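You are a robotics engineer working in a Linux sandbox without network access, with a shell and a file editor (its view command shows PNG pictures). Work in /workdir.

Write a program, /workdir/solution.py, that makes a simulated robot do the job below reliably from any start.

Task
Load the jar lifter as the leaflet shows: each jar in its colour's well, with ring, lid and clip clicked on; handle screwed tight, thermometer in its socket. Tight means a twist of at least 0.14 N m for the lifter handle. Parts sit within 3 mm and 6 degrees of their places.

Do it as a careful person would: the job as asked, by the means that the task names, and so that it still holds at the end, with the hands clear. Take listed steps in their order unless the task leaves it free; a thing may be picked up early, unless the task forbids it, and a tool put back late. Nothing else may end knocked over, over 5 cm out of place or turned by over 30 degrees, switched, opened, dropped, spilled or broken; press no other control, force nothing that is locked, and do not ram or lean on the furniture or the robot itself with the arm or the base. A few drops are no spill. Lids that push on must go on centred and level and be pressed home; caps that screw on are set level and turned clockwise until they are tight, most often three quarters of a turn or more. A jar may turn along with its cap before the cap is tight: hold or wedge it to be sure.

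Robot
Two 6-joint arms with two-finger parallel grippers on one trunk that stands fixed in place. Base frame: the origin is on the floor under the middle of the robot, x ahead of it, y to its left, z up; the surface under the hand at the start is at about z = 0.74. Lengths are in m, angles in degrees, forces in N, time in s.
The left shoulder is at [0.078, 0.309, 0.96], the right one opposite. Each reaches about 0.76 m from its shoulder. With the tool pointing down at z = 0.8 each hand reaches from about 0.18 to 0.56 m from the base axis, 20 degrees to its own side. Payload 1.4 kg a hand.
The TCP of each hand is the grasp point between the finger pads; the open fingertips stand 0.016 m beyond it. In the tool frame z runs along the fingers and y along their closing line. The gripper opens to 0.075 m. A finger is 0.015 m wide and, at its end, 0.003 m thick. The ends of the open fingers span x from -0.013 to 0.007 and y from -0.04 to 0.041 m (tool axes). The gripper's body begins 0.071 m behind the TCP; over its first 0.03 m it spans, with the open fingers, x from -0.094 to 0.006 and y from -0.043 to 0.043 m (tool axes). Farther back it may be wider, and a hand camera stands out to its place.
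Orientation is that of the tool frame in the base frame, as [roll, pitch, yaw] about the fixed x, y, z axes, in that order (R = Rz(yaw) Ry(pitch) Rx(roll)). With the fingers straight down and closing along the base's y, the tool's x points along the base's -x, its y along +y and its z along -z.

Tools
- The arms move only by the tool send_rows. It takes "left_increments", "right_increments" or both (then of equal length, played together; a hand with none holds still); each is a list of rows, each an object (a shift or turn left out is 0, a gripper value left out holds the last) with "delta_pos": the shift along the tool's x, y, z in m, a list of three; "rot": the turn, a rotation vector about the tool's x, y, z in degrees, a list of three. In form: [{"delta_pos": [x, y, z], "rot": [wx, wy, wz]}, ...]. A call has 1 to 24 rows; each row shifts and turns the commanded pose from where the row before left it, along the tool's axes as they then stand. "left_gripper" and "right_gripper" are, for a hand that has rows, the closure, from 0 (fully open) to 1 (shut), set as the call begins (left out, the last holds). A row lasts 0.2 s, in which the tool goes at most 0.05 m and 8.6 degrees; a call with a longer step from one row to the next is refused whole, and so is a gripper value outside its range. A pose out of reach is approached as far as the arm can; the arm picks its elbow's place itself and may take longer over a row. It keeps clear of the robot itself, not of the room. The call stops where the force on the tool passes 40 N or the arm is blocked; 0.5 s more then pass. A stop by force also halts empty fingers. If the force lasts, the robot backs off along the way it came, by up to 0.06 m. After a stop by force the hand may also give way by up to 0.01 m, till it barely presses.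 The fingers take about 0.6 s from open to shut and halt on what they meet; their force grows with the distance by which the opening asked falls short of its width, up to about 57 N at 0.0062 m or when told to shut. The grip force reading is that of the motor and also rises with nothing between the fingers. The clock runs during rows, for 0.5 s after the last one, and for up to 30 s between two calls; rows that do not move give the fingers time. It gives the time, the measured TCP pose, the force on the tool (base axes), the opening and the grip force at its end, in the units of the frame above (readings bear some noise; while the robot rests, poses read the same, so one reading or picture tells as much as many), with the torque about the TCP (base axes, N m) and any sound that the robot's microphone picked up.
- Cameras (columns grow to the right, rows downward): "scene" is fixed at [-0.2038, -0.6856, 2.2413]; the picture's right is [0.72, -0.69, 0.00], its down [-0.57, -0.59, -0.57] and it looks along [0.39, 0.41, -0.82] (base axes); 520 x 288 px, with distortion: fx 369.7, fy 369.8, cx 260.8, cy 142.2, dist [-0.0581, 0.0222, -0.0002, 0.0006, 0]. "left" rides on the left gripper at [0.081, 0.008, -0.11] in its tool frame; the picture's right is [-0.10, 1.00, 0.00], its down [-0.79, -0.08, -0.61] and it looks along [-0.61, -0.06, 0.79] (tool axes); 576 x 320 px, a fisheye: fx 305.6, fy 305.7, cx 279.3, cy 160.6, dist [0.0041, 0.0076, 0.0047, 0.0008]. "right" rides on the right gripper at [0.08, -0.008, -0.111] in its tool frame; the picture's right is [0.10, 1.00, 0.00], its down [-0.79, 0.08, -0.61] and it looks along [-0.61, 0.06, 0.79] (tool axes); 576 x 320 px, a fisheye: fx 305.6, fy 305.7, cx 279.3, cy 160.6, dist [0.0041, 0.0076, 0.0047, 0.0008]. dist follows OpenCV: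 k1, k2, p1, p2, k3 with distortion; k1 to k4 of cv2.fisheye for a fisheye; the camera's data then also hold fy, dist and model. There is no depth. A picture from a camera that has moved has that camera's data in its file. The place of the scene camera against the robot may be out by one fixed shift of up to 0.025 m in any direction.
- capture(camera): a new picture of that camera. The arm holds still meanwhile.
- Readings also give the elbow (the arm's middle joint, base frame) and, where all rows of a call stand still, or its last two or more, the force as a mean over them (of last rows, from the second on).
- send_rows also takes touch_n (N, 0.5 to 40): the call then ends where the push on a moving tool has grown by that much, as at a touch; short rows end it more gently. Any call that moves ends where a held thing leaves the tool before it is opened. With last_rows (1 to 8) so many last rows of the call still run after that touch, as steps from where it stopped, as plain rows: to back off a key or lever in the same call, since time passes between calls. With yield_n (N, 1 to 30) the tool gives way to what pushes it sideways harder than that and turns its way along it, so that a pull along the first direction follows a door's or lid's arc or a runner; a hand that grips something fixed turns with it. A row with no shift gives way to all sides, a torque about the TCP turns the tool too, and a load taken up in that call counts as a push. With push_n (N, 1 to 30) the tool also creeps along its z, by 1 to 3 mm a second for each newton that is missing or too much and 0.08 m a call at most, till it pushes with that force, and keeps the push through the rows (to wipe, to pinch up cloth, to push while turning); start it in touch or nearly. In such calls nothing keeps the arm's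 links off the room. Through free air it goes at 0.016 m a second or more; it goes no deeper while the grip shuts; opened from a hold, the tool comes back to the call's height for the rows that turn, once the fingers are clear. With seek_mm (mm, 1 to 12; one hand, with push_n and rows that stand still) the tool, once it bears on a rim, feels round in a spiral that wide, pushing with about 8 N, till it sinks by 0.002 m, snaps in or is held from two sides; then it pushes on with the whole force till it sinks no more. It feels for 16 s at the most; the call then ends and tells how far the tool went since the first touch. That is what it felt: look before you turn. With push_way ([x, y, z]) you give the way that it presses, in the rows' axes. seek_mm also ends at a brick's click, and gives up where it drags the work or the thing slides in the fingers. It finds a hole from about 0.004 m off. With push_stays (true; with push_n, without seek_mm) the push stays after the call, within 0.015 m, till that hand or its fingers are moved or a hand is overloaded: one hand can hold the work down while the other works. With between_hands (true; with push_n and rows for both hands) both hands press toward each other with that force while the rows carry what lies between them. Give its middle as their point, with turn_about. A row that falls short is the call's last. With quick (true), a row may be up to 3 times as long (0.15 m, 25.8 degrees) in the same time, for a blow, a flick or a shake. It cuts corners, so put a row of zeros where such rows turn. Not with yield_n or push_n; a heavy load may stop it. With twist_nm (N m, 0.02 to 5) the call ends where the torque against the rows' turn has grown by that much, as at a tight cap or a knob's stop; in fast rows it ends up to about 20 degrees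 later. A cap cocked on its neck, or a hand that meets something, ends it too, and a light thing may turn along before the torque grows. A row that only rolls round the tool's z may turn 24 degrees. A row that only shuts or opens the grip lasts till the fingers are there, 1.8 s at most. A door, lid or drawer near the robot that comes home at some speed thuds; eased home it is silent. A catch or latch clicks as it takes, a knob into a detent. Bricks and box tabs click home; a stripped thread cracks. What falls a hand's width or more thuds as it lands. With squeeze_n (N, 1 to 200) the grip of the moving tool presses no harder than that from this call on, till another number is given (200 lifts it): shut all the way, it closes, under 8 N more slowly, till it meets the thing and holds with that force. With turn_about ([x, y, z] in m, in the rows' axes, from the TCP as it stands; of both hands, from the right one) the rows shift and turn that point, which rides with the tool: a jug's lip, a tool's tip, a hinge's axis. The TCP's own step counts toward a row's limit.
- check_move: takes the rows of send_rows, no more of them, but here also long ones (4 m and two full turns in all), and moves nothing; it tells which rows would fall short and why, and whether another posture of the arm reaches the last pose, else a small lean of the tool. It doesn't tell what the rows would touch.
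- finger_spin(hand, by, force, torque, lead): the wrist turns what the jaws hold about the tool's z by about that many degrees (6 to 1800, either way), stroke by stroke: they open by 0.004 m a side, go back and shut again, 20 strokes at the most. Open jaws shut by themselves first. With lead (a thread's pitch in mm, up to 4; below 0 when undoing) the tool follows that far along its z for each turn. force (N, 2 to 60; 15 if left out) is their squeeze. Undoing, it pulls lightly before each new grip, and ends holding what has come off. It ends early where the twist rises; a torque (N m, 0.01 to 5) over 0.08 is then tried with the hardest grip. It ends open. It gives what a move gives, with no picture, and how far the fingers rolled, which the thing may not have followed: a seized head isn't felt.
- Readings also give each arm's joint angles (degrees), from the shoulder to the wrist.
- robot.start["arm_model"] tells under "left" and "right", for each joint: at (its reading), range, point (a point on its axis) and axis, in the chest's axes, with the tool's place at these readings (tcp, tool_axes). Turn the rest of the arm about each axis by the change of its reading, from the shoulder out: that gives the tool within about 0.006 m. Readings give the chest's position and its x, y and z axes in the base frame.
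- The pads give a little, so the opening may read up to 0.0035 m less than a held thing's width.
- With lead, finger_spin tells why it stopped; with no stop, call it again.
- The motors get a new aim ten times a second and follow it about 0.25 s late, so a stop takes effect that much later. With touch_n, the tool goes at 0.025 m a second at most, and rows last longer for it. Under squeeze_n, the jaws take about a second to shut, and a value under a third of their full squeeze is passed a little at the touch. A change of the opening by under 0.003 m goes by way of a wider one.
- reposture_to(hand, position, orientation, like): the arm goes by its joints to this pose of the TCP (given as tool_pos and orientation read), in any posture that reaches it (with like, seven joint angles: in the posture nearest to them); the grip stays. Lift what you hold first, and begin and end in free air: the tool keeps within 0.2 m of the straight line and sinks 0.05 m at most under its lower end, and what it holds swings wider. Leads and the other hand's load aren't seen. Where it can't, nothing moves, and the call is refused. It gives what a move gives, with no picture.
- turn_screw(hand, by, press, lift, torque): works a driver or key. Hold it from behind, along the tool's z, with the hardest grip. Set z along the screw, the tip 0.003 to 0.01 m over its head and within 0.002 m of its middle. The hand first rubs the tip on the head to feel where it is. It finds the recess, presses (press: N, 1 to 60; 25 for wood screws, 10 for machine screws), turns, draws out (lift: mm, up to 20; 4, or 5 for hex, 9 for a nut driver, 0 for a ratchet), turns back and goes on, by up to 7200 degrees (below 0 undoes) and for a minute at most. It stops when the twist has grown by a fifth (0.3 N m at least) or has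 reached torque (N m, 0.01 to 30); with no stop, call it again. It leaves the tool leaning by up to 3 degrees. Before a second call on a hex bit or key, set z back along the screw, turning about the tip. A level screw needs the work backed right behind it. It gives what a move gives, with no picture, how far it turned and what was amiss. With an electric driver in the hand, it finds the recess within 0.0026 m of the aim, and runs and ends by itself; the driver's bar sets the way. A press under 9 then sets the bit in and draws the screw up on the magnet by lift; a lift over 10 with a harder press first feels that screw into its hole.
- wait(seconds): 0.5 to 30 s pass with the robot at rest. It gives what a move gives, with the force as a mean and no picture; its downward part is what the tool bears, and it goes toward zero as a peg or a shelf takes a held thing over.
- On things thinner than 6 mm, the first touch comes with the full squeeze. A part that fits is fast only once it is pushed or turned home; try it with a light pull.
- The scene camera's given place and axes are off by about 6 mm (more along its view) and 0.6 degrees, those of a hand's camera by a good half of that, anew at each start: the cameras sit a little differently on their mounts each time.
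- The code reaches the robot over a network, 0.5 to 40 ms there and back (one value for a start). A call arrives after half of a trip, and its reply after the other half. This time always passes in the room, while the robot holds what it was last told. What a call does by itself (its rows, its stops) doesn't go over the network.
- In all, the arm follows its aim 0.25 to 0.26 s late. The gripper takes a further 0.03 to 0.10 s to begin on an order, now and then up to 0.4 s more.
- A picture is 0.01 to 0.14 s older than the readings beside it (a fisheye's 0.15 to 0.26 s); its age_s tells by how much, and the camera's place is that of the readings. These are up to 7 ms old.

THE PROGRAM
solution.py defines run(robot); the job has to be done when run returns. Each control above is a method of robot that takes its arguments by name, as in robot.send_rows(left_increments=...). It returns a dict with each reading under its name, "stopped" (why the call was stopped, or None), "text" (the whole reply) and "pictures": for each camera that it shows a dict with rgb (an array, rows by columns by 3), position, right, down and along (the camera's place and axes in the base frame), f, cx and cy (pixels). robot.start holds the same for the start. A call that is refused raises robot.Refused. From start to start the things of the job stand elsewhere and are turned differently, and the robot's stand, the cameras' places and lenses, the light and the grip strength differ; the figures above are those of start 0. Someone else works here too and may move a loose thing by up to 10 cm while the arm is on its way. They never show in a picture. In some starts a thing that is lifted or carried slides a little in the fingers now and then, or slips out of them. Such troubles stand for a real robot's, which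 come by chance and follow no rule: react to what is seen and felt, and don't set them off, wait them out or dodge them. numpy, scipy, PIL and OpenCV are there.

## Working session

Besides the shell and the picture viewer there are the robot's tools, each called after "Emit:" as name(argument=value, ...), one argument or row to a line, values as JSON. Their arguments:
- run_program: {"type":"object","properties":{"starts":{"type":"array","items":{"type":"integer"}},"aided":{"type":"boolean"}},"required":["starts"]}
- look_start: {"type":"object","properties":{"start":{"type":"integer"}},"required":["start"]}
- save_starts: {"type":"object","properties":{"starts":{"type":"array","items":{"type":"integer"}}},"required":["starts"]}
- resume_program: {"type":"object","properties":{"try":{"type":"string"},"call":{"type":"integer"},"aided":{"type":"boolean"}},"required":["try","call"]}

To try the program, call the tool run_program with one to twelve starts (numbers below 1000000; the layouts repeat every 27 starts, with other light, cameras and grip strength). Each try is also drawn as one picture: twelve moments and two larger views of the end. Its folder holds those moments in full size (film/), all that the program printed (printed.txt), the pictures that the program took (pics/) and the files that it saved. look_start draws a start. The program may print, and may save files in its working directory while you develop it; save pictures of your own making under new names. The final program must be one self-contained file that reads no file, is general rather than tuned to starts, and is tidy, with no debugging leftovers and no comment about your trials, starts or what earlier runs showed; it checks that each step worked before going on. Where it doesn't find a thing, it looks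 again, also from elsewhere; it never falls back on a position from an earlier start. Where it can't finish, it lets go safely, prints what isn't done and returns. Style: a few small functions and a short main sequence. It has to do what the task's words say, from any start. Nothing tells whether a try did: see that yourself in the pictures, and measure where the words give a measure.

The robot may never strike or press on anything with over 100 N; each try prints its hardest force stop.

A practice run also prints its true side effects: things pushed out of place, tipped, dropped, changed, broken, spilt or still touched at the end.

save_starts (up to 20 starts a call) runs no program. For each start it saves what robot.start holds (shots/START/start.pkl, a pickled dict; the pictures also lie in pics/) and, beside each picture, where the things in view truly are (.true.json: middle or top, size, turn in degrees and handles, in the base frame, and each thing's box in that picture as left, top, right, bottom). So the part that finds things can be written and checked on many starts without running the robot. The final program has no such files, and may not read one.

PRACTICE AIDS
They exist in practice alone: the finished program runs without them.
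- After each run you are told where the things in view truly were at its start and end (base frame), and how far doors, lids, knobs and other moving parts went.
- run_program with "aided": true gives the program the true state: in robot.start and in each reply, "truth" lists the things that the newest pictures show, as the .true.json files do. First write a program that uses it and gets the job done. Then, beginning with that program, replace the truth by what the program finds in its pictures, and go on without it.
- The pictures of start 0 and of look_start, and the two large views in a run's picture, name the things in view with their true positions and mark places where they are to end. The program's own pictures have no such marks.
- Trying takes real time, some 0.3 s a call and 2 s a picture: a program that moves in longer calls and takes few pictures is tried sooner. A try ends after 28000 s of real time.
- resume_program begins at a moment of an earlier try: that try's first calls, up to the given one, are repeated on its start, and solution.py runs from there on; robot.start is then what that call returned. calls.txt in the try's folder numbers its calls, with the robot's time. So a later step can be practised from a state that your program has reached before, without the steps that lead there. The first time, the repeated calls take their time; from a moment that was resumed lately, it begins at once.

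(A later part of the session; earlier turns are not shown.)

```bash
cd /workdir && cat src/e_world.py src/f_arms.py
```

```text
# ---------------------------------------------------------------------------------------- world


class World:
    """The filter's state and covariance, and the things whose poses it holds."""

    def __init__(self):
        self.state, self.cov, self.random = np.zeros(0), np.zeros((0, 0)), np.random.default_rng(0)
        self.arms, self.things = [], [Thing(self, "shelf")]
        self.stock = [Thing(self, kind) for kind in STOCK]
        self.lifter = self.stock[0]

    def loose(self, kinds=STOCK):
        """The things that are known to stand or lie on the table."""
        return [thing for thing in self.things if thing.base is self and thing.kind in kinds]

    def claim(self, spread):
        """Add states with these standard deviations, and return their indices."""
        count = len(spread)
        self.state, self.cov = np.pad(self.state, (0, count)), np.pad(self.cov, (0, count))
        slots = np.arange(len(self.state))[-count:]
        self.fade(slots, spread, 0)
        return slots

    def fade(self, slots, spread, keep=1.0):
        """Keep a share of what is known about some states, and add fresh doubt."""
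        scale = np.ones(len(self.state))
        scale[slots] = keep
        self.state, self.cov = self.state * scale, self.cov * np.outer(scale, scale)
        self.cov[slots, slots] += np.square(spread)

    def pose(self, state=None):
        return np.eye(4)

    def unhidden(self, points, eye, things):
        depth = np.zeros(len(points))
        for thing in things:
            local = moved(inverse(thing.pose()), np.vstack([points, eye]))
            depth += sum(s.passed(local[:-1], local[-1]) for s in thing.solids if s.paint != "glass")
        return depth < 0.5

    def gaps(self, points, skip=(), floor=0):
        """How far each point is from the table and from the things."""
        flat = points.reshape(-1, 3)
        gaps, squares = flat[:, 2] - floor, size(flat) ** 2
        for thing in set(self.things) - set(skip) if len(flat) else ():
            pose, berth = thing.pose(), 30 * (thing.kind == "hand")
            near, = np.nonzero(squares - flat @ (2 * spot(pose)) < (thing.extent + 70) ** 2 - size(spot(pose)) ** 2)
            if len(near):
                gaps[near] = np.minimum(gaps[near], thing.gap(moved(inverse(pose), flat[near])) - berth)
        return gaps.reshape(points.shape[:-1])


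class Thing:
    """Some solids that ride on a base: the world, a hand or another thing."""

    def __init__(self, world, kind, solids=None):
        self.world, self.kind, self.solids = world, kind, solids or SHAPES[kind]
        self.skin = np.vstack([solid.skin for solid in self.solids])
        self.slots, self.extent = world.claim([0.01] * 6), size(self.skin).max()
        self.base, self.pivot, self.place, self.shoves = world, np.eye(4), np.eye(4), 0

    def rides_on(self, thing):
        return self is thing or isinstance(self.base, Thing) and self.base.rides_on(thing)

    def gap(self, points):
        return np.min([solid.gap(points) for solid in self.solids], 0)

    def put(self, base, pose, spread, pivot=None):
        """Set it on a base; the spread is along and about the axes of a pivot, or else of the base."""
        place = inverse(base.pose()) @ pose
        self.base, self.pivot = base, shift(*spot(place)) if pivot is None else inverse(base.pose()) @ pivot
        self.place = inverse(self.pivot) @ place
        self.world.fade(self.slots, spread, 0)
        return self

    def lay(self, pose, doubt):
        """Set it on the table; a lying thing may also lean on something."""
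        lying = self.kind in LYING
        yaw, tilt = doubt * 40 / self.extent * (self.kind in TURNS) + 0.01, 0.5 * doubt * lying + 0.04
        head = pose @ inverse(LYING[self.kind]) @ shift(z=18) if lying else None
        return self.put(self.world, pose, [doubt, doubt, tilt / 2, tilt, 0.04, yaw], head)

    def jolt(self, distance):
        """Allow for its having slid about so far on the table or in the fingers."""
        lying = self.kind in LYING
        ways = [1, 1, lying / 7, lying / 2, 0, self.kind in TURNS] if self.base is self.world else [0.7, 0.07, 0.7, 0.3, 1.4, 0.3]
        self.world.fade(self.slots, distance * np.array(ways))

    def pose(self, state=None):
        state = self.world.state if state is None else state
        return self.base.pose(state) @ self.pivot @ nudged(np.eye(4), state[..., self.slots]) @ self.place


class Match:
    """The best fit of a thing to a picture, within what the filter allows."""

    def __init__(self, picture, thing):
        self.picture, self.thing, self.world = picture, thing, thing.world
        self.mask = picture.inside if thing.kind == "fingers" else picture.free
        self.edge = self.colour = self.seen = self.merit = 0.0
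        self.z = np.zeros(6)
        root = np.linalg.cholesky(self.world.cov + 1e-9 * np.eye(len(self.world.cov)))
        doubt = step_between(self.relative(self.world.state), self.relative(self.world.state + root.T / 100))
        self.modes = np.linalg.svd(doubt, full_matrices=False)[0].T @ root.T
        ray = np.linspace(spot(picture.camera), spot(thing.pose()), 20)
        self.screens = [t for t in self.world.things if t not in (thing, picture.hand.body)
                        and np.min(size(ray - spot(t.pose())) - np.linspace(10, 10 + thing.extent, 20)) < t.extent]
        if self.outline(loosely=True):
            fits = [copy.copy(self).fit(z) for z in (self.z, self.search())]
            vars(self).update(vars(max(fits, key=lambda m: m.merit - 0.003 * m.z @ m.z)))

    def fit(self, z):
        self.z = z
        if all(self.outline() and self.refine(reach) for reach in (3, 2)):
            self.edge = np.mean(self.trust * np.exp(-self.miss**2 / 2))
            fits = [lookup(self.picture.paint(p), self.pixels(skin)[0]).mean() for p, skin in self.skins.items()]
            self.colour = np.mean(fits or self.edge)
            self.merit = 0.8 * self.edge + 0.2 * self.colour
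        return self

    def relative(self, state):
        return inverse(self.picture.hand.camera(state)) @ self.thing.pose(state)

    def pixels(self, points):
        """Where points of the thing show, and how that changes with the six modes of doubt."""
        z = self.z + np.eye(7, 6, -1) / 100
        pixels = self.picture.project(moved(self.relative(self.world.state + z @ self.modes), points))
        return pixels[0], (pixels[1:] - pixels[0]) * 100

    def outline(self, loosely=False):
        """Choose the edge and skin points that can be seen; False if they are too few."""
        thing, mask = self.thing, self.picture.inside if loosely else self.mask
        eye = spot(inverse(self.relative(self.world.state + self.z @ self.modes)))

        def bare(points, things):
            return self.world.unhidden(moved(thing.pose(), points), moved(thing.pose(), eye)[0], things)

        lines = np.vstack([s.edges(eye) for s in thing.solids])
        lines = lines[bare(lines[:, :3], [thing])]
        shown = bare(lines[:, :3], self.screens) & lookup(self.mask, self.pixels(lines[:, :3])[0])
        self.points, self.seen = lines[shown, :3], shown.mean()
        along = self.pixels(self.points + lines[shown, 3:] / 10)[0] - self.pixels(self.points)[0]
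        du, dv = (along / (size(along)[:, None] + 1e-9)).T
        self.normals, self.grain = np.stack([dv, -du], 1), np.stack([du * du - dv * dv, 2 * du * dv], 1)
        self.skins = {}
        for paint in sorted({s.paint for s in thing.solids} & set(PAINTS)):
            skin = np.vstack([s.skin for s in thing.solids if s.paint == paint])
            skin = skin[bare(skin, self.screens + [thing]) & lookup(self.picture.free, self.pixels(skin)[0])]
            if len(skin) > 3:
                self.skins[paint] = skin[::1 + len(skin) // 40]
        return len(self.points) >= 12

    def search(self):
        """Try many poses against ever sharper maps of edges and paints."""
        rng, few = np.random.default_rng(0), slice(None, None, 1 + len(self.points) // 150)
        best, width = np.zeros((1, 6)), 1.3 * np.eye(6)
        for sigma in (6, 3, 1.5, 0.8):
            start, slopes = self.pixels(self.points[few])
            axes, spread, _ = np.linalg.svd(slopes.reshape(6, -1) / np.sqrt(len(start)), full_matrices=False)
            if spread[0] < 1.5 * sigma and sigma > 1:
                continue
            z = best[rng.integers(len(best), size=1500)] + rng.normal(size=(1500, 6)) @ width
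            grain = blurred(self.picture.grain * self.mask[..., None], sigma)
            score = np.sum(lookup(grain, start + np.tensordot(z - self.z, slopes, 1)) * self.grain[few], 2).mean(1)
            for paint, skin in self.skins.items():
                start, slopes = self.pixels(skin)
                fits = lookup(blurred(self.picture.paint(paint), sigma), start + np.tensordot(z - self.z, slopes, 1))
                score += 0.6 * fits.mean(1) / len(self.skins)
            best = z[np.argsort(0.004 * np.sum(z * z, 1) - score)[:15]]
            self.z, width = best[0], (axes * np.minimum(0.7, 0.8 * sigma / (spread + 1e-9))).T
        return self.z

    def refine(self, reach):
        start = self.pixels(self.points)[0]
        offset, found = self.picture.edges_near(start, self.normals, reach)
        goal = start + self.normals * offset[:, None]
        self.trust = found * (np.sum(lookup(self.picture.grain, goal) * self.grain, 1) / 0.4).clip(0, 1)
        for _ in range(4):
            pixels, slopes = self.pixels(self.points)
            self.miss, rows = np.sum((goal - pixels) * self.normals, 1), np.sum(slopes * self.normals, 2)
            weight = self.trust / (1 + (4 * self.miss / reach) ** 2) / (0.3 + len(goal) / 150)
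            self.information = (rows * weight) @ rows.T + np.eye(6)
            self.z = self.z + np.linalg.solve(self.information, rows @ (weight * self.miss) - self.z)
        return True

    def accept(self):
        self.world.state = self.world.state + self.z @ self.modes
        self.world.cov = self.world.cov - self.modes.T @ (np.eye(6) - inverse(self.information)) @ self.modes


def sight(picture, thing):
    """Update the filter if a picture shows a thing; False if it plainly isn't there, None if it can't be told."""
    world, cov, match = thing.world, thing.world.cov, Match(picture, thing)
    if match.seen > 0.3 and match.merit < 0.78 and thing.kind in STOCK and not isinstance(thing.base, Thing):
        thing.jolt(7)
        jolted = Match(picture, thing)
        match, world.cov = (jolted, world.cov) if jolted.merit > max(match.merit, 0.42) + 0.08 else (match, cov)
    if match.seen > 0.15 and match.merit > 0.42 and size(match.z) < 5.5:
        match.accept()
        return True
    return False if match.seen > 0.6 else None


PLAY = np.array([0.1, 0.08, 0.08, 0.12, 0.12, 0.12])
BACKLASH = np.array([0.17, 0, 0, 0.1, 0.1, 0.05])
STIFFNESS = np.radians([80, 80, 80, 10, 10, 10])  # N m per degree


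class Hand:
    """Where a hand truly is: its motors' readings, corrected by the filter."""

    def __init__(self, world, side):
        self.world, self.side, self.joints, self.aim = world, side, np.zeros(6), np.zeros(6)
        self.offset, self.sag = world.claim([0.8, 0.8, 1, 2, 2, 2]), world.claim([0.01, 0.1, 0.2, 0.4, 0.4, 0.01])
        self.foot, self.mount = world.claim([10, 3, 3, 0.3, 0.8, 0.01]), world.claim([3, 2, 3.5, 0.3, 0.3, 0.3])
        self.play, self.table_tints = world.claim(PLAY), []
        self.sign = np.sign(SHOULDER[side][1])
        self.lens = shift(80.3, 7.9 * self.sign, -110.8) @ turn("z", 90 + 5.6 * self.sign) @ turn("x", -37.74)

    def pose(self, state=None):
        x = self.world.state if state is None else state
        joints = self.joints + self.lash + x[..., self.offset] + x[..., self.sag] * self.load + x[..., self.play]
        return self.footing(x) @ frames(self.side, joints)[6]

    def footing(self, state):
        foot = shift(*SHOULDER[self.side])
        return nudged(foot, state[..., self.foot]) @ inverse(foot)

    def error_at(self, joints):
        x = self.world.state
        return x[self.offset] + x[self.sag] * weight_torques(frames(self.side, joints))

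    def frames_at(self, joints):
        return self.footing(self.world.state) @ np.array(frames(self.side, joints + self.error_at(joints)))

    def joints_to(self, tool):
        joints = joints_for(self.side, inverse(self.footing(self.world.state)) @ tool)
        return joints - self.error_at(joints)

    def camera(self, state):
        return self.pose(state) @ nudged(self.lens, state[..., self.mount])

    def locate(self, tool):
        joints = joints_for(self.side, tool)
        keep = np.exp(-np.abs(joints - self.joints) / 3)
        self.world.fade(self.play, PLAY * np.sqrt(1 - keep**2), keep)
        self.joints, self.load = joints, weight_torques(frames(self.side, joints))
        self.lash = BACKLASH * np.tanh((self.load - STIFFNESS * (self.aim - joints)) / np.repeat([0.2, 0.05], 3))



# ----------------------------------------------------------------------------------------- arms

BAND = np.array([0.3, 0.75, 0.3, 0.4, 0.3, 0.3])  # friction lets each joint trail its aim by so much
SCATTER = np.array([0.13, 0.15, 0.3, 0.3, 0.25, 0.2])  # and stops it so unevenly
DROOP = np.repeat([16, 3.5], 3)  # the most by which the tool comes to rest off its command
SUBSETS = np.array(list(itertools.product((0, 1), repeat=6))[1:])


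class Setback(Exception):
    """A step did not work; it may be tried again."""


def links(chain):
    """Points along the forearm and the wrist's motor."""
    forearm = np.linspace(spot(chain[2] @ shift(60, 0, 60)), spot(chain[3]), 6)
    return np.stack([*forearm, *(spot(chain[4] @ shift(x)) for x in (0, 40, 78))], -2)


def detours(ends):
    """Joint paths between two stances: straight, then ever higher, then at random."""
    rng = np.random.default_rng(0)
    for n in range(-1, 100):
        over = ends.copy()
        if n >= 0:
            over[:, 2] = ends[:, 2].max() + 45 * (n % 5)
            over += (n > 4) * rng.uniform([-25, -200, -50, -30, -20, -15], [25, 30, 0, 30, 20, 15], (1 + n % 2, 6))
            over[:, 2] = over[:, 2].clip(None, 440)
            over[:, 1] = over[:, 1].clip(120, np.sqrt(514**2 - over[:, 2] ** 2))
        legs = [np.linspace(a, b, 1 + int(np.ceil(size((b - a) / [2.5, 20, 20, 6, 4, 4]))))[1:]
                for a, b in itertools.pairwise([ends[0], *over, ends[1]])]
        yield limited(joints_at(np.vstack([ends[0], *legs])))


class Arm(Hand):
    def __init__(self, robot, world, side):
        super().__init__(world, side)
        self.robot, self.held, self.chances, self.heard = robot, None, 0, ""
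        self.read(robot.start, True)
        self.body, self.fingers = (Thing(world, kind, gripper(75)).put(self, self.pose(), 0.01) for kind in ("hand", "fingers"))
        self.home = shift(200, 500 * self.sign, 260) @ turn("z", 55 * self.sign) @ DOWN
        world.arms.append(self)
        world.things.append(self.body)

    @property
    def other(self):
        return next(arm for arm in self.world.arms if arm is not self)

    def grasp(self):
        """The pose of the held part in the tool's frame."""
        return inverse(self.pose()) @ self.held.pose()

    def read(self, reply, halted):
        """Take in a reply. After a halt, the robot commands the pose that it measures."""
        axes = Rotation.from_euler("xyz", reply[self.side + "_orientation"], degrees=True).as_matrix()
        tool = pose_from(reply[self.side + "_tool_pos"], axes)
        self.reply, self.opening = reply, reply[self.side + "_opening"] * 1000
        self.heard += reply.get("heard") or ""
        if halted:
            self.command, self.aim, self.droop = tool, joints_for(self.side, tool), np.zeros(6)
        self.locate(tool)

    def send(self, path=(), opening=None, **options):
        """Play a path of joint aims as rows, and come to rest. A nearly straight elbow must move slowly, or it swings."""
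        aims = [self.aim]
        for aim in path:
            step = step_between(*frames(self.side, np.array([aims[-1], aim]))[6])
            elbow = abs(aim[2] - aims[-1][2]) / max(0.5, ((aim[2] + aims[-1][2] + 152) / 56) ** 3)
            aims += list(np.linspace(aims[-1], aim, 2 + int(max(size(step[:3]) / 40, size(step[3:]) / 6.5, elbow)))[1:])
        tools = np.array([self.command, *nudged(frames(self.side, np.array(aims[1:] + aims[-1:] * 2))[6], self.droop)])
        rows = [{"delta_pos": (step[:3] / 1000).tolist(), "rot": step[3:].tolist()}
                for step in step_between(np.eye(4), inverse(tools[:-1]) @ tools[1:])]
        if opening is not None:
            options[self.side + "_gripper"] = float(np.clip(1 - opening / 75, 0, 1))
        self.aim, self.command = aims[-1], tools[-1]
        for first in range(0, len(rows), 24):
            reply = self.robot.send_rows(**{self.side + "_increments": rows[first:first + 24]}, **options)
            halted = reply["stopped"] or "out of reach" in reply["text"]
            self.read(reply, halted)
            self.body.solids = gripper(round(self.opening))
            if self.held and self.opening < 1.5:
                raise Setback(f"the {self.held.kind} slipped out")
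            if halted:
                return False
        return True

    def grip(self, opening, squeeze=200):
        self.send([self.aim] * 5, opening, squeeze_n=squeeze)

    def follow(self, path, free=True, **options):
        """Lead the joints along a path, ahead of their friction; in free air, learn how they droop."""
        path = limited(path)
        ways = np.sign(np.diff([self.joints, *path], axis=0).round(3))
        arrived = self.send(path + BAND * ways, **options)
        if free and self.reply["stopped"]:
            raise Setback(f"the {self.side} arm {self.reply['stopped']}")
        if free and arrived:
            lag = step_between(*frames(self.side, np.array([self.joints, path[-1]]))[6])
            self.droop = np.clip(self.droop + np.clip(0.6 * lag, -DROOP / 4, DROOP / 4), -DROOP, DROOP)
        return arrived

    def glide(self, goal, pace=8, **options):
        """Move the tool in a straight line, by so many mm a row."""
        step = step_between(self.pose(), goal)
        shares = np.linspace(0, 1, 2 + int(size(step * [1, 1, 1, 2, 2, 2]) / pace))
        path = self.joints_to(nudged(self.pose(), shares[:, None] * step))
        self.follow(path[1:] - path[0] + self.joints, **options)

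    def settle(self, goal, allowed, point=np.eye(4), tries=5):
        """Twitch as few joints as will do, until a point on the tool is as near its goal as allowed.

        Sideways errors are those that would be left if the shoulder alone brought the point to the goal's height.
        Tells how many twitches it took.
        """
        for n in range(tries):
            here = self.frames_at(self.joints + np.eye(7, 6, -1))[6] @ point
            slopes, weights = step_between(here[0], here[1:]), np.eye(6) / allowed
            weights[2, :2] = -slopes[1, :2] / slopes[1, 2] / allowed[:2]
            error, slopes = step_between(self.pose() @ point, goal @ point) @ weights, slopes @ weights
            steps = error @ np.linalg.pinv(SUBSETS[:, :, None] * slopes)
            cost = size(error - steps @ slopes) ** 2 + SUBSETS @ (SCATTER * size(slopes)) ** 2 + size(steps / 5) ** 2
            if error @ error < max(1, min(cost.min() / 2, 3)):
                return n
            self.follow([self.joints + steps[cost.argmin()]])
        return tries

    def dipped(self, joints, depth):
        """Joint angles that have the tool so much lower by the shoulder alone, which keeps it from straying."""
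        reach = size((spot(frames(self.side, joints)[6]) - SHOULDER[self.side])[:2]) - 20
        return joints + np.multiply.outer(angle(depth, reach), np.arange(6) == 1)

    def windup(self, force, point):
        """How far the joints' aims must lead them for the arm to bear on a point with a force."""
        return torques(self.frames_at(self.joints), point, force) / STIFFNESS

    def press(self, force, point):
        lead = self.windup([0, 0, -force], point)
        self.send(np.linspace(self.aim, self.joints + lead + BAND * np.tanh(2 * lead / BAND), 4)[1:])

    def room(self, joints, opening, skip=()):
        """The clearance to spare at these joint angles, for the arm and for what it holds."""
        chain, points = self.frames_at(joints), probes(round(opening))
        margins = 1 + 0.04 * (16 - points[:, 2])
        if self.held and self.held not in skip:
            load = moved(inverse(self.pose()) @ self.held.pose(), thinned(self.held.skin, 8))
            points, margins = np.vstack([points, load]), np.append(margins, np.ones(len(load)))
        points, margins = np.concatenate([moved(chain[6], points), links(chain)], -2), np.append(margins, [42] * 9)
        room = (self.world.gaps(points, (self.body, self.held, *skip)) - margins).min(-1)
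        if self.other.body in skip:
            return room
        apart = size(points[..., None, :] - links(self.other.frames_at(self.other.joints))).min(-1)
        return np.minimum(room, (apart - margins - 45).min(-1))

    def strain(self, tools, opening, skip=(), berth=0):
        """How awkward each tool pose is: infinite where it is out of reach or collides."""
        joints = self.joints_to(tools)
        cost, able = np.full(tools.shape[:-2], np.inf), slack(joints) > 0
        room = self.room(joints[able], opening, skip) - berth
        cost[able] = np.where(room > 0, np.exp(-room.clip(0) / 3) + np.exp(-slack(joints[able]) / 5), np.inf)
        return cost + ((joints[..., 2] + 35).clip(None, 0) / 20) ** 2

    def route(self, goal, opening):
        """The joint path to a pose that leaves the most room, or None."""
        best, most = None, -4.0
        for path in detours(stance_for(self.side, frames(self.side, np.array([self.joints, self.joints_to(goal)]))[6])):
            room, steps = self.room(path, opening), 1.5 * np.arange(len(path))
            spare = (room - np.minimum(room[0] + steps, room[-1] + steps[::-1]).clip(None, 18)).min()
            if spare > most:
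                best, most = path, spare
            if spare > -0.5:
                break
        return best

    def travel(self, goal, opening=None):
        for _ in range(3):
            path = self.route(goal, max(self.opening, opening or 0))
            if path is None:
                raise Setback(f"the {self.side} arm finds no free way")
            if self.follow(path[-max(1, len(path) - 1):], opening=opening):
                return

    def picture(self):
        """A new picture; its camera's place tells how far the arm has crept since the last reading."""
        data = self.robot.capture(camera=self.side)["pictures"][self.side]
        self.locate(pose_from(data["position"], np.transpose([data["right"], data["down"], data["along"]])) @ inverse(self.lens))
        return Picture(data, self)

    def fit_fingers(self, picture):
        """Learn from the fingers' outline how the camera sits on its mount."""
        self.fingers.solids = [Wire(np.vstack([f[0, 2], f[:3, 3]])) for f in (finger(s, self.opening) for s in (-1, 1))]
        sight(picture, self.fingers)

    def look(self, *things):
        """Take a picture, and tell for each thing whether it was where it should be."""
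        picture = self.picture()
        self.world.lifter.jolt(0.15)
        return [sight(picture, thing) for thing in things]
```

```bash
cd /workdir && cat src/g_find.py src/h_plan.py src/i_look.py
```

```text
# -------------------------------------------------------------------------------- finding things

CELL = 4
TABLE_SPAN = np.array([(140, -720), (920, 720)])


class Finder:
    """Finds things on a part of the table, from the paints that some pictures show at each height."""

    def __init__(self, world, pictures, span=TABLE_SPAN):
        self.world, self.pictures, self.rays = world, pictures, {}
        self.x, self.y = np.meshgrid(*(np.arange(*ends, CELL) for ends in np.transpose(span)), indexing="ij")
        self.nearness = [np.float32(500 / size(self.cells(25) - spot(p.camera))) ** 4 for p in pictures]

    def cells(self, height):
        return np.dstack([self.x, self.y, np.full(self.x.shape, height)])

    def unexplained(self, picture, sought):
        share = picture.free.astype(np.float32)
        for thing in self.world.things:
            for solid in thing.solids if thing.kind in STOCK and not thing.rides_on(sought) else ():
                share *= 1 - picture.cover(thing.pose(), [solid]) * picture.paint(solid.paint)
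        return share

    def layer(self, paint, level):
        """How well each cell at a height shows a paint, mostly as the nearest cameras see it."""
        if level not in self.rays:
            self.rays[level] = [lookup(np.arange(p.free.size, dtype=np.int32).reshape(p.free.shape),
                                       p.pixels(self.cells(level * CELL))) for p in self.pictures]
        weights = [near * share.take(rays) for near, share, rays in zip(self.nearness, self.shares, self.rays[level])]
        fits = (weight * p.paint(paint).take(rays) for weight, p, rays in zip(weights, self.pictures, self.rays[level]))
        layer = sum(fits, np.float32(0 * self.x)) / (sum(weights) + 0.1)
        if paint == "steel":  # wide grey areas are paper
            layer *= 1 - cv2.dilate(np.uint8(blurred(self.layer("grey", level), 6) > 0.62), np.ones((9, 9)))
        return layer

    def guesses(self, thing):
        """Poses where a thing's paints show on it and not beside it, the likeliest first."""
        yaws = turn("z", np.arange(0, TURNS.get(thing.kind, 1), 5 if thing.extent > 70 else 12))
        rests = shift(z=[20, 0]) if thing.kind == "ring" else yaws @ LYING.get(thing.kind, np.eye(4))
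        self.shares, layer = [self.unexplained(p, thing) for p in self.pictures], functools.cache(self.layer)
        rng, scores = np.random.default_rng(0), np.zeros((len(rests), *self.x.shape), np.float32)
        painted = [solid for solid in thing.solids if solid.paint in PAINTS]
        for solid in painted:
            top = solid.skin[solid.gap(solid.skin + rests[0, 2, :3]) > 0.3]
            around = rng.choice(top, 400) + rng.normal(0, [12, 12, 0], (400, 3)) @ rests[0, :3, :3]
            points = np.vstack([top[np.arange(24) * len(top) // 24], around[thing.gap(around) > 8][:24]])
            for score, cells in zip(scores, (moved(rests, points) / CELL).round().astype(int)):
                fits = [np.roll(layer(solid.paint, k), (-i, -j), (0, 1)) for i, j, k in cells]
                score += np.log(np.clip(sum(fits[:24]) / 24 - sum(fits[24:]) / 28, 0.02, 1)) / len(painted)
        while scores.max() > np.log(0.06):
            n, i, j = np.unravel_index(scores.argmax(), scores.shape)
            yield shift(self.x[i, j], self.y[i, j]) @ rests[n]
            alike = size(step_between(rests[n], rests) / [1, 1, 10, 1, 1, 30]) < 1
            scores[alike[:, None, None] & (np.hypot(self.x - self.x[i, j], self.y - self.y[i, j]) < 25)] = -9

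    def check(self, thing):
        """Match a thing in the pictures that show it best, and tell how well it fits."""
        skin, fits, weights = moved(thing.pose(), thing.skin), [0], [0.03]
        views = [(lookup(p.free, p.pixels(skin)).mean() ** 2 * 400 / size(skin - spot(p.camera)).mean(), p) for p in self.pictures]
        for worth, picture in sorted(views, key=lambda view: -view[0])[:3]:
            self.world.fade(picture.hand.play, PLAY, 0)
            match = Match(picture, thing)
            fits, weights = fits + [match.merit], weights + [worth * match.seen**2]
            if match.merit > 0.42:
                match.accept()
            elif match.seen > 0.8:
                break
        skin = moved(thing.pose(), thing.skin)
        gaps = self.world.gaps(skin, [t for t in self.world.things if t.rides_on(thing)], -5)
        return np.average(fits, weights=weights) * (np.mean(gaps < 2) < 0.5 and skin[:, 0].mean() > TABLE_SPAN[0, 0])

    def find(self, thing, doubt=5):
        """Put a thing where it fits best, its known place first; False, with nothing changed, if it fits nowhere."""
        world, best, most = self.world, None, 0.52
        before = world.state, world.cov, dict(vars(thing))
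        for n, pose in zip(range(20), itertools.chain([thing.pose()] * (thing in world.things), self.guesses(thing))):
            merit = self.check(thing.lay(pose, doubt + thing.extent / 25))
            if merit > most:
                best, most = (world.state, world.cov, dict(vars(thing))), merit
            world.state, world.cov, thing.__dict__ = *before[:2], dict(before[2])
            if most > 0.58 + 0.15 / (1 + n):
                break
        if best:
            world.state, world.cov, thing.__dict__ = best
            world.things += [thing] * (thing not in world.things)
        return bool(best)

# ------------------------------------------------------------------------------------- planning

# Where a part can be gripped: a frame whose y is the closing line, the width there, the depth beyond the TCP,
# the lowest height for the fingertips, and the costs of carrying and of fitting the part by that hold.
NEVER = np.inf
HOLDS = {
    **{jar: [(shift(z=58), 56, 4, 0, 0, 0)] for jar in JARS},
    "ring": [(shift(z=2.5), 56, 9, -4, 0, 0), (shift(z=2.5), 56, 13, 1.3, 1, 1)],
    "lid": [(shift(z=8), 53, 11, 2.5, 0, 0)],
    "clip": [(shift(z=33), 15, 11, 27.5, 0, 0), (shift(z=33) @ turn("z", 90), 20, 11, 27.5, 0, 0.3)],
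    "handle": [(shift(z=132), 32, 3, 0, 0.5, 0), (shift(z=132), 32, 7, 0, 1, 1), (shift(z=139), 32, 10, 0, 1.5, NEVER),
               (shift(z=110), 14, 12, 0, 1, NEVER), (shift(z=95), 14, 7, 0, 0, NEVER),
               *((shift(z=z), 14, 11, 0, 0.5 + (95 - z) / 50, NEVER) for z in (95, 75, 55, 35))],
    "thermometer": [(shift(z=120), 38, 1, 0, 0, 0), (shift(z=120), 38, 7, 0, 1, 1), (shift(z=90), 6, 6, 0, 0.3, NEVER),
                    *((shift(z=z), 6, 11, 0, (130 - z) / 50, NEVER) for z in (90, 72, 55)),
                    *((shift(z=119.6) @ turn("x", a) @ shift(z=12), 13, 9, 0, 1, NEVER) for a in (-90, 90))],
}


class Hold:
    """Tool poses, in a part's frame, that grip one place on it: by spin about the part's axis, and by lean."""

    def __init__(self, kind, frame, width, depth, floor, carrying, fitting):
        leans = np.arange(-140, 141, 7.0) if kind in LYING else np.arange(-10, 61, 5.0)
        tools = frame @ turn("y", -leans) @ DOWN @ shift(0.4 * (17 - depth), 0, -depth)
        tools = shift(z=(floor - moved(tools, probes(0)[:8])[..., 2].min(1)).clip(0)) @ tools
        self.width, self.opening = width, width + (10 if width < 15 else 13)
        points = moved(tools, np.vstack([probes(width + 2), probes(self.opening)]))
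        fits = np.min([solid.gap(points).min(1) for solid in SHAPES[kind]], 0) > 0.7
        self.spins, leans = turn("z", np.arange(0, 360, 180 if kind == "clip" else 6)), leans[fits]
        self.tools = self.spins[:, None] @ tools[fits]
        self.carrying = carrying + (leans / (400 if kind in LYING else 40)) ** 2
        self.fitting = fitting + (leans / 50) ** 2 + (leans < -10)


@functools.cache
def holds(kind):
    return [Hold(kind, *row) for row in HOLDS[kind]]


Grasp = collections.namedtuple("Grasp", "cost arm hold tool")


def cheapest(options):
    return min(options, key=lambda option: option[0])


def raised(tool, distance):
    """The tool moved upward, but not along its closing line."""
    way = tool[..., 2, :3] * [1, 0, 1]
    return tool @ shift(*np.moveaxis(way, -1, 0) * distance / (size(way) + 1e-9))


def backed(tool):
    """A pose from which the camera has the gripped place in full view."""
    return raised(tool, 30) @ shift(z=-45)


def efforts(arm, tools, opening, prior, skip, berth=0):
    """What it costs to come to each tool pose and to leave it, on top of a prior cost."""
    cost = np.where(tools[..., 2, 2] < 0.1, prior + (tools[..., 2, 1] / 0.4) ** 2, np.inf)
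    for stage in (tools, shift(z=35) @ tools, backed(tools)):
        able = np.isfinite(cost)
        if able.any():
            cost[able] += arm.strain(stage[able], opening, (arm.other.body, *skip), berth) / 2
    return cost


def leans_at(part, pose):
    """For each arm and hold, what each lean costs for fitting a part at this pose."""
    return {(arm, hold): efforts(arm, pose @ hold.tools, hold.opening, hold.fitting, [part]).min(0)
            for arm in part.world.arms for hold in holds(part.kind)}


def best_grasp(part, pose, leans=None, skip=()):
    """The cheapest grasp of a part at this pose: for carrying it, or given what each lean costs at its seat."""
    leans = leans or {(arm, hold): hold.carrying for arm in part.world.arms for hold in holds(part.kind)}
    costs = {(arm, hold): efforts(arm, pose @ hold.tools, hold.opening, prior, [part, *skip])
             for (arm, hold), prior in leans.items()}
    return cheapest(Grasp(cost.min(), arm, hold, hold.tools.reshape(-1, 4, 4)[cost.argmin()])
                    for (arm, hold), cost in costs.items())


def swept(costs, steps):
    """For each spin, the highest cost on a clockwise turn of so many steps from it."""
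    return np.max([np.roll(costs, n, 0) for n in range(steps + 1)], 0)


def spun(arm, pose, steps=0):
    """What it costs to let go of the held part at a pose, and the pose with the spin that makes it easiest."""
    poses = pose @ holds(arm.held.kind)[0].spins
    cost = swept(efforts(arm, poses @ inverse(arm.grasp()), arm.opening + 11, 0, [arm.held], -2), steps)
    return cost.min(), poses[cost.argmin()]


def middle(thing):
    """The point on the table under a thing's middle, or under a rod's head."""
    return spot(thing.pose() @ inverse(LYING.get(thing.kind, np.eye(4)))) * [1, 1, 0]


def remoteness(thing, offset=np.zeros(3)):
    """How far a thing, or the lifter's farthest well, would be from the nearer shoulder."""
    marks = spot(thing.pose() @ shift(*np.transpose([*WELLS.values()]))) if thing.kind == "lifter" else [middle(thing)]
    return np.max([np.min([size((mark + offset - at)[..., :2]) for at in SHOULDER.values()], 0) for mark in marks], 0)


def burdens(part):
    """The rods that lie on a part."""
    return [rod for rod in part.world.loose(LYING) if rod is not part
            and part.gap(moved(inverse(part.pose()) @ shift(z=[-4, -10, -18]) @ rod.pose(), rod.skin)).min() < 0]


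def rate_shoves(arm, thing, plans):
    """For pushes through a thing's middle: their costs, the tool's first poses and its shifts.

    A plan holds the shut fingertips' bearing, distance and height, the tool's yaw, tilt and spin, and the push's length.
    """
    world, away, (bearing, out, z, yaw, tilt, spin, length) = arm.world, middle(thing) - SHOULDER[arm.side], plans.T
    tools = shift(*middle(thing)) @ turn("z", angle(away[1], away[0]) + bearing) @ shift(out, 0, z)
    tools = tools @ turn("z", yaw - bearing) @ turn("y", -tilt) @ DOWN @ turn("z", spin) @ shift(z=-16)
    tips = moved(tools, thinned(np.vstack([solid.lines[:, :3] for solid in gripper(0)[:2]]), 4))
    gaps = thing.gap(moved(inverse(thing.pose()), tips))
    ways = (middle(thing) - tips[np.arange(len(tips)), gaps.argmin(1)]) * [1, 1, 0]
    ways *= (-np.sign(ways @ away) / size(ways))[:, None]
    shoves, riders = ways * length[:, None], [t for t in world.things if t.rides_on(thing)]
    bite = thing.gap(moved(inverse(thing.pose()), tips + 22 * ways[:, None] + [0, 0, 4])).min(1)
    light = set(world.things) - set(world.loose(["lifter", "block", "board"]))
    berth = world.gaps(moved(thing.pose(), thinned(thing.skin, 10)) + shoves[:, None], {thing, *light}, -99).min(1)
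    faults = [abs(gaps.min(1) - 4.5) - 1.5, bite + 1, -berth]
    for stage, skip in ((backed(tools), []), (tools, []), (shift(*shoves.T) @ tools, riders)):
        joints = arm.joints_to(stage).clip(LOWEST + 1, HIGHEST - 1)
        faults += [size(spot(arm.frames_at(joints)[6] - stage)) - 0.5, 2 - arm.room(joints, 0, [arm.other.body, *skip])]
    crowding = (thing.kind in HOLDS) * (45 - berth).clip(0) / 2
    stretch = (-40 - arm.joints_to(tools)[:, 2]).clip(0)
    return remoteness(thing, shoves) + crowding + (tilt + stretch) / 5 + 10 * np.clip(faults, 0, None).sum(0), tools, shoves


def best_shove(arm, thing):
    """The best way for an arm to push a thing nearer; the block must stay about where it is."""
    top = moved(thing.pose(), thing.skin)[:, 2].max().clip(10, 38)
    bounds = [(-180, 180) if thing.kind == "lifter" else (-90, 90), (15, 38 if thing.kind in LYING else thing.extent + 20),
              (3, top - 6), (-20, 20), (0, 65), (-110, 110), (15, 35 if thing.kind == "block" else 55)]
    plan = differential_evolution(lambda plans: rate_shoves(arm, thing, plans.T)[0], bounds, maxiter=80, tol=0.001,
                                  seed=arm.world.random, polish=False, vectorized=True, updating="deferred").x
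    return *(values[0] for values in rate_shoves(arm, thing, plan[None])), arm


def free_places(part):
    """Poses for a part on free stretches of the table."""
    x, y, yaw = part.world.random.uniform([280, -450, 0], [620, 450, 360], (1000, 3)).T
    poses = shift(x, y) @ turn("z", yaw) @ LYING.get(part.kind, np.eye(4))
    room = part.world.gaps(moved(poses, thinned(part.skin, 15)), (part,), floor=-99).min(1)
    return poses[room > 35]


# The height of each part's seat on its base, how far above it the two begin to overlap, and the push (N) that seats it.
FITS = {"handle": (25.2, 10, 0), **{jar: (12, 16, 3) for jar in JARS}, "ring": (72, 11, 4), "lid": (76, 7, 12),
        "clip": (68, 23, 20), "thermometer": (12, 30, 5)}


class Seat:
    """The place of a part on the lifter or on a jar."""

    def __init__(self, kind, base, at=(0, 0)):
        height, self.entry, self.push = FITS[kind]
        self.kind, self.base, self.place = kind, base, shift(*at, height)
        self.spin, self.part, self.done, self.detours = np.eye(4), None, False, 0

    def pose(self):
        return self.base.pose() @ self.place

    def tool(self, arm, height):
        """The tool pose that has the held part so high over the seat."""
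        return self.pose() @ self.spin @ shift(z=height) @ inverse(arm.grasp())

    def height(self, part):
        return (inverse(self.pose()) @ part.pose())[2, 3]

    def miss(self, part):
        return size(spot(part.pose() - self.pose())[:2])

    def holds(self, part, height=0):
        off = shift(z=-height) @ inverse(self.pose()) @ part.pose()
        return size(spot(off)) < 2.8 and angle(size(off[:2, 2]), off[2, 2]) < 5.5

    def take(self, part, height=0):
        self.part = part.put(self.base, self.pose() @ shift(z=height), [0.6, 0.6, 0.1 + height / 3, 0.1, 0.1, 0.01])


def seats_in_order(world):
    """The leaflet's steps; of the three wells, the farthest comes first."""
    lifter, wells = world.lifter, {jar: WELLS[JARS[jar.kind][0]] for jar in world.stock if jar.kind in JARS}
    jars = sorted(wells, key=lambda jar: -(lifter.pose() @ shift(*wells[jar]))[0, 3])
    return [Seat("handle", lifter), *(Seat(jar.kind, lifter, wells[jar]) for jar in jars),
            *(Seat(kind, jar) for kind in ("ring", "lid", "clip") for jar in jars), Seat("thermometer", lifter, SOCKET)]

# --------------------------------------------------------------------------------- looking round

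# Where the left hand goes to see its half of the table: x, y, z, yaw, tilt.
LOOKOUTS = np.array([(400, 70, 220, -15, 8), (250, 140, 250, -20, -3), (220, 380, 250, 15, -3),
                     (400, 440, 240, 20, 3), (470, 250, 220, -5, 10)])


def overview(world, stray):
    """Pictures of the whole table, from the lookouts or from places some way off them."""
    for arm in world.arms:
        for x, y, z, yaw, tilt in LOOKOUTS + stray * world.random.uniform([0, -50, 0, -20, 0], [50, 50, 20, 20, 12], (5, 5)):
            tool = shift(x, y * arm.sign, z) @ turn("z", yaw * arm.sign) @ turn("y", -tilt) @ DOWN
            if np.isfinite(arm.strain(tool[None], 75, berth=10)):
                arm.travel(tool, 0)
                picture = arm.picture()
                if arm.held:
                    picture.free &= ~picture.cover(arm.held.pose(), arm.held.solids)
                yield picture
        arm.travel(arm.home)


def survey(world):
    """Find everything that stands on the table; look again from elsewhere while something is missing."""
    sought = [thing for thing in world.stock if thing.base is world]
    for stray in (0.3, 1, 1):
        finder = Finder(world, list(overview(world, stray)))
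        for thing in list(sought):
            if finder.find(thing):
                sought.remove(thing)
            elif thing in world.things and thing is not world.lifter:
                world.things.remove(thing)
        if not sought:
            return


def circle_lifter(arm, views):
    """View the lifter from these distances, yaws and tilts."""
    lifter = arm.world.lifter
    for n, (distance, yaw, tilt) in enumerate(views):
        away = spot(lifter.pose()) - SHOULDER[arm.side]
        tilts = tilt + np.clip((size(away[:2]) - 470) / 4, 0, 30) + np.arange(0, 30, 5)
        tools = shift(*spot(lifter.pose()) + [0, 0, 30]) @ turn("z", angle(away[1], away[0]) + yaw) @ turn("y", -tilts) @ DOWN @ shift(z=-distance)
        arm.travel(tools[np.isfinite(arm.strain(tools, 75)).argmax()], 75 * (n % 2))
        picture = arm.picture()
        arm.fit_fingers(picture)
        if not sight(picture, lifter):
            raise Setback("the lifter is not where it was")


def calibrate(world):
    """Find the lifter and learn both arms' errors on it; the last view shows that it has stayed put."""
    for arm in world.arms:
        arm.travel(arm.home)
    found = (p for p in overview(world, 0.3) if Finder(world, [p]).find(world.lifter, 25))
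    picture = next(found, None)
    if not picture:
        raise Setback("the lifter is nowhere to be seen")
    first = next(arm for arm in world.arms if arm.side == picture.hand.side)
    views = [(170, 0, 10), (130, 40, 8), (130, -40, 8), (130, 0, 30), (190, -15, -8), (100, 0, 3)]
    for arm, count in ((first, 6), (first.other, 6), (first, 1)):
        circle_lifter(arm, views[:count])
        arm.travel(arm.home)


def watch(arm, *things):
    """See that these things and their neighbours are where they should be; False if they are all hidden."""
    picture, world = arm.picture(), arm.world
    if arm.held:
        arm.held.jolt(1.4)
        sight(picture, arm.held)
    near = [t for t in world.loose() if t not in things and size(spot(t.pose()) - spot(arm.pose())) < 200]
    seen = {thing: sight(picture, thing) for thing in (*things, *near)}
    for thing in seen:
        if seen[thing] is False and thing.base is world:
            before = thing.pose()
            seen[thing] = Finder(world, [picture], spot(before)[:2] + [[-260], [260]]).find(thing)
            if not seen[thing] and thing in things or size(moved(thing.pose() - before, thing.skin)).max() > 12:
                raise Setback(f"the {thing.kind} is not where it was")
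    return any(seen[thing] for thing in things)


def viewpoints(arm, points, things):
    """Free tool poses whose cameras see the first of some points, and the share of them all that each sees."""
    arm.grip(0)
    picture, away = arm.picture(), points[0] - SHOULDER[arm.side]
    yaw, tilt, aside, ahead, far = arm.world.random.uniform([-80, -10, -38, 15, 170], [80, 50, 38, 35, 380], (1500, 5)).T
    in_view = spot(arm.lens) + spot(turn("y", -ahead) @ turn("x", aside) @ shift(z=far))
    tools = shift(*points[0]) @ turn("z", angle(away[1], away[0]) + yaw) @ turn("y", -tilt) @ DOWN @ shift(*-in_view.T)
    tools = tools[arm.strain(tools, 0, berth=15) < 1][:300]
    seen = lookup(picture.free, picture.project(moved(inverse(tools @ arm.lens), points)))
    screens = [t for t in arm.world.things if t not in (arm.body, *things) and size(spot(t.pose()) - points[0]) < 300]
    seen &= np.reshape([arm.world.unhidden(points, eye, screens) for eye in spot(tools @ arm.lens)], seen.shape) > 0
    if not seen[:, 0].any():
        raise Setback(f"the {arm.side} hand finds no place to look from")
    return tools[seen[:, 0]], seen[seen[:, 0]].mean(1)


def observe(arm, foot, things):
    """Look at a part on or over its seat from two places that are far apart; False if it or its base isn't seen."""
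    tools, shares = viewpoints(arm, foot + np.vstack([between([0, 0, 0], [0, 0, 100], 10), 50 * circle(1, 1) - [0, 0, 8]]), things)
    rays = spot(tools @ arm.lens) - foot
    squares = size(rays)[:, None, None] ** 2
    worth = (np.eye(3) * squares - rays[:, None] * rays[..., None]) * (300 * shares[:, None, None] / squares) ** 2
    doubt = np.trace(inverse(worth[:, None] + worth + np.eye(3) / 100)[..., :2, :2], 0, 2, 3)
    ranking, seen = doubt.min(1).argsort(), []
    for _ in range(2):
        chosen = next((n for n in ranking if arm.route(tools[n], 0) is not None), 0)
        arm.travel(tools[chosen])
        seen.append(arm.look(*things))
        ranking = doubt[chosen].argsort()
    return any(any(view[:-1]) for view in seen) and any(view[-1] for view in seen)
```

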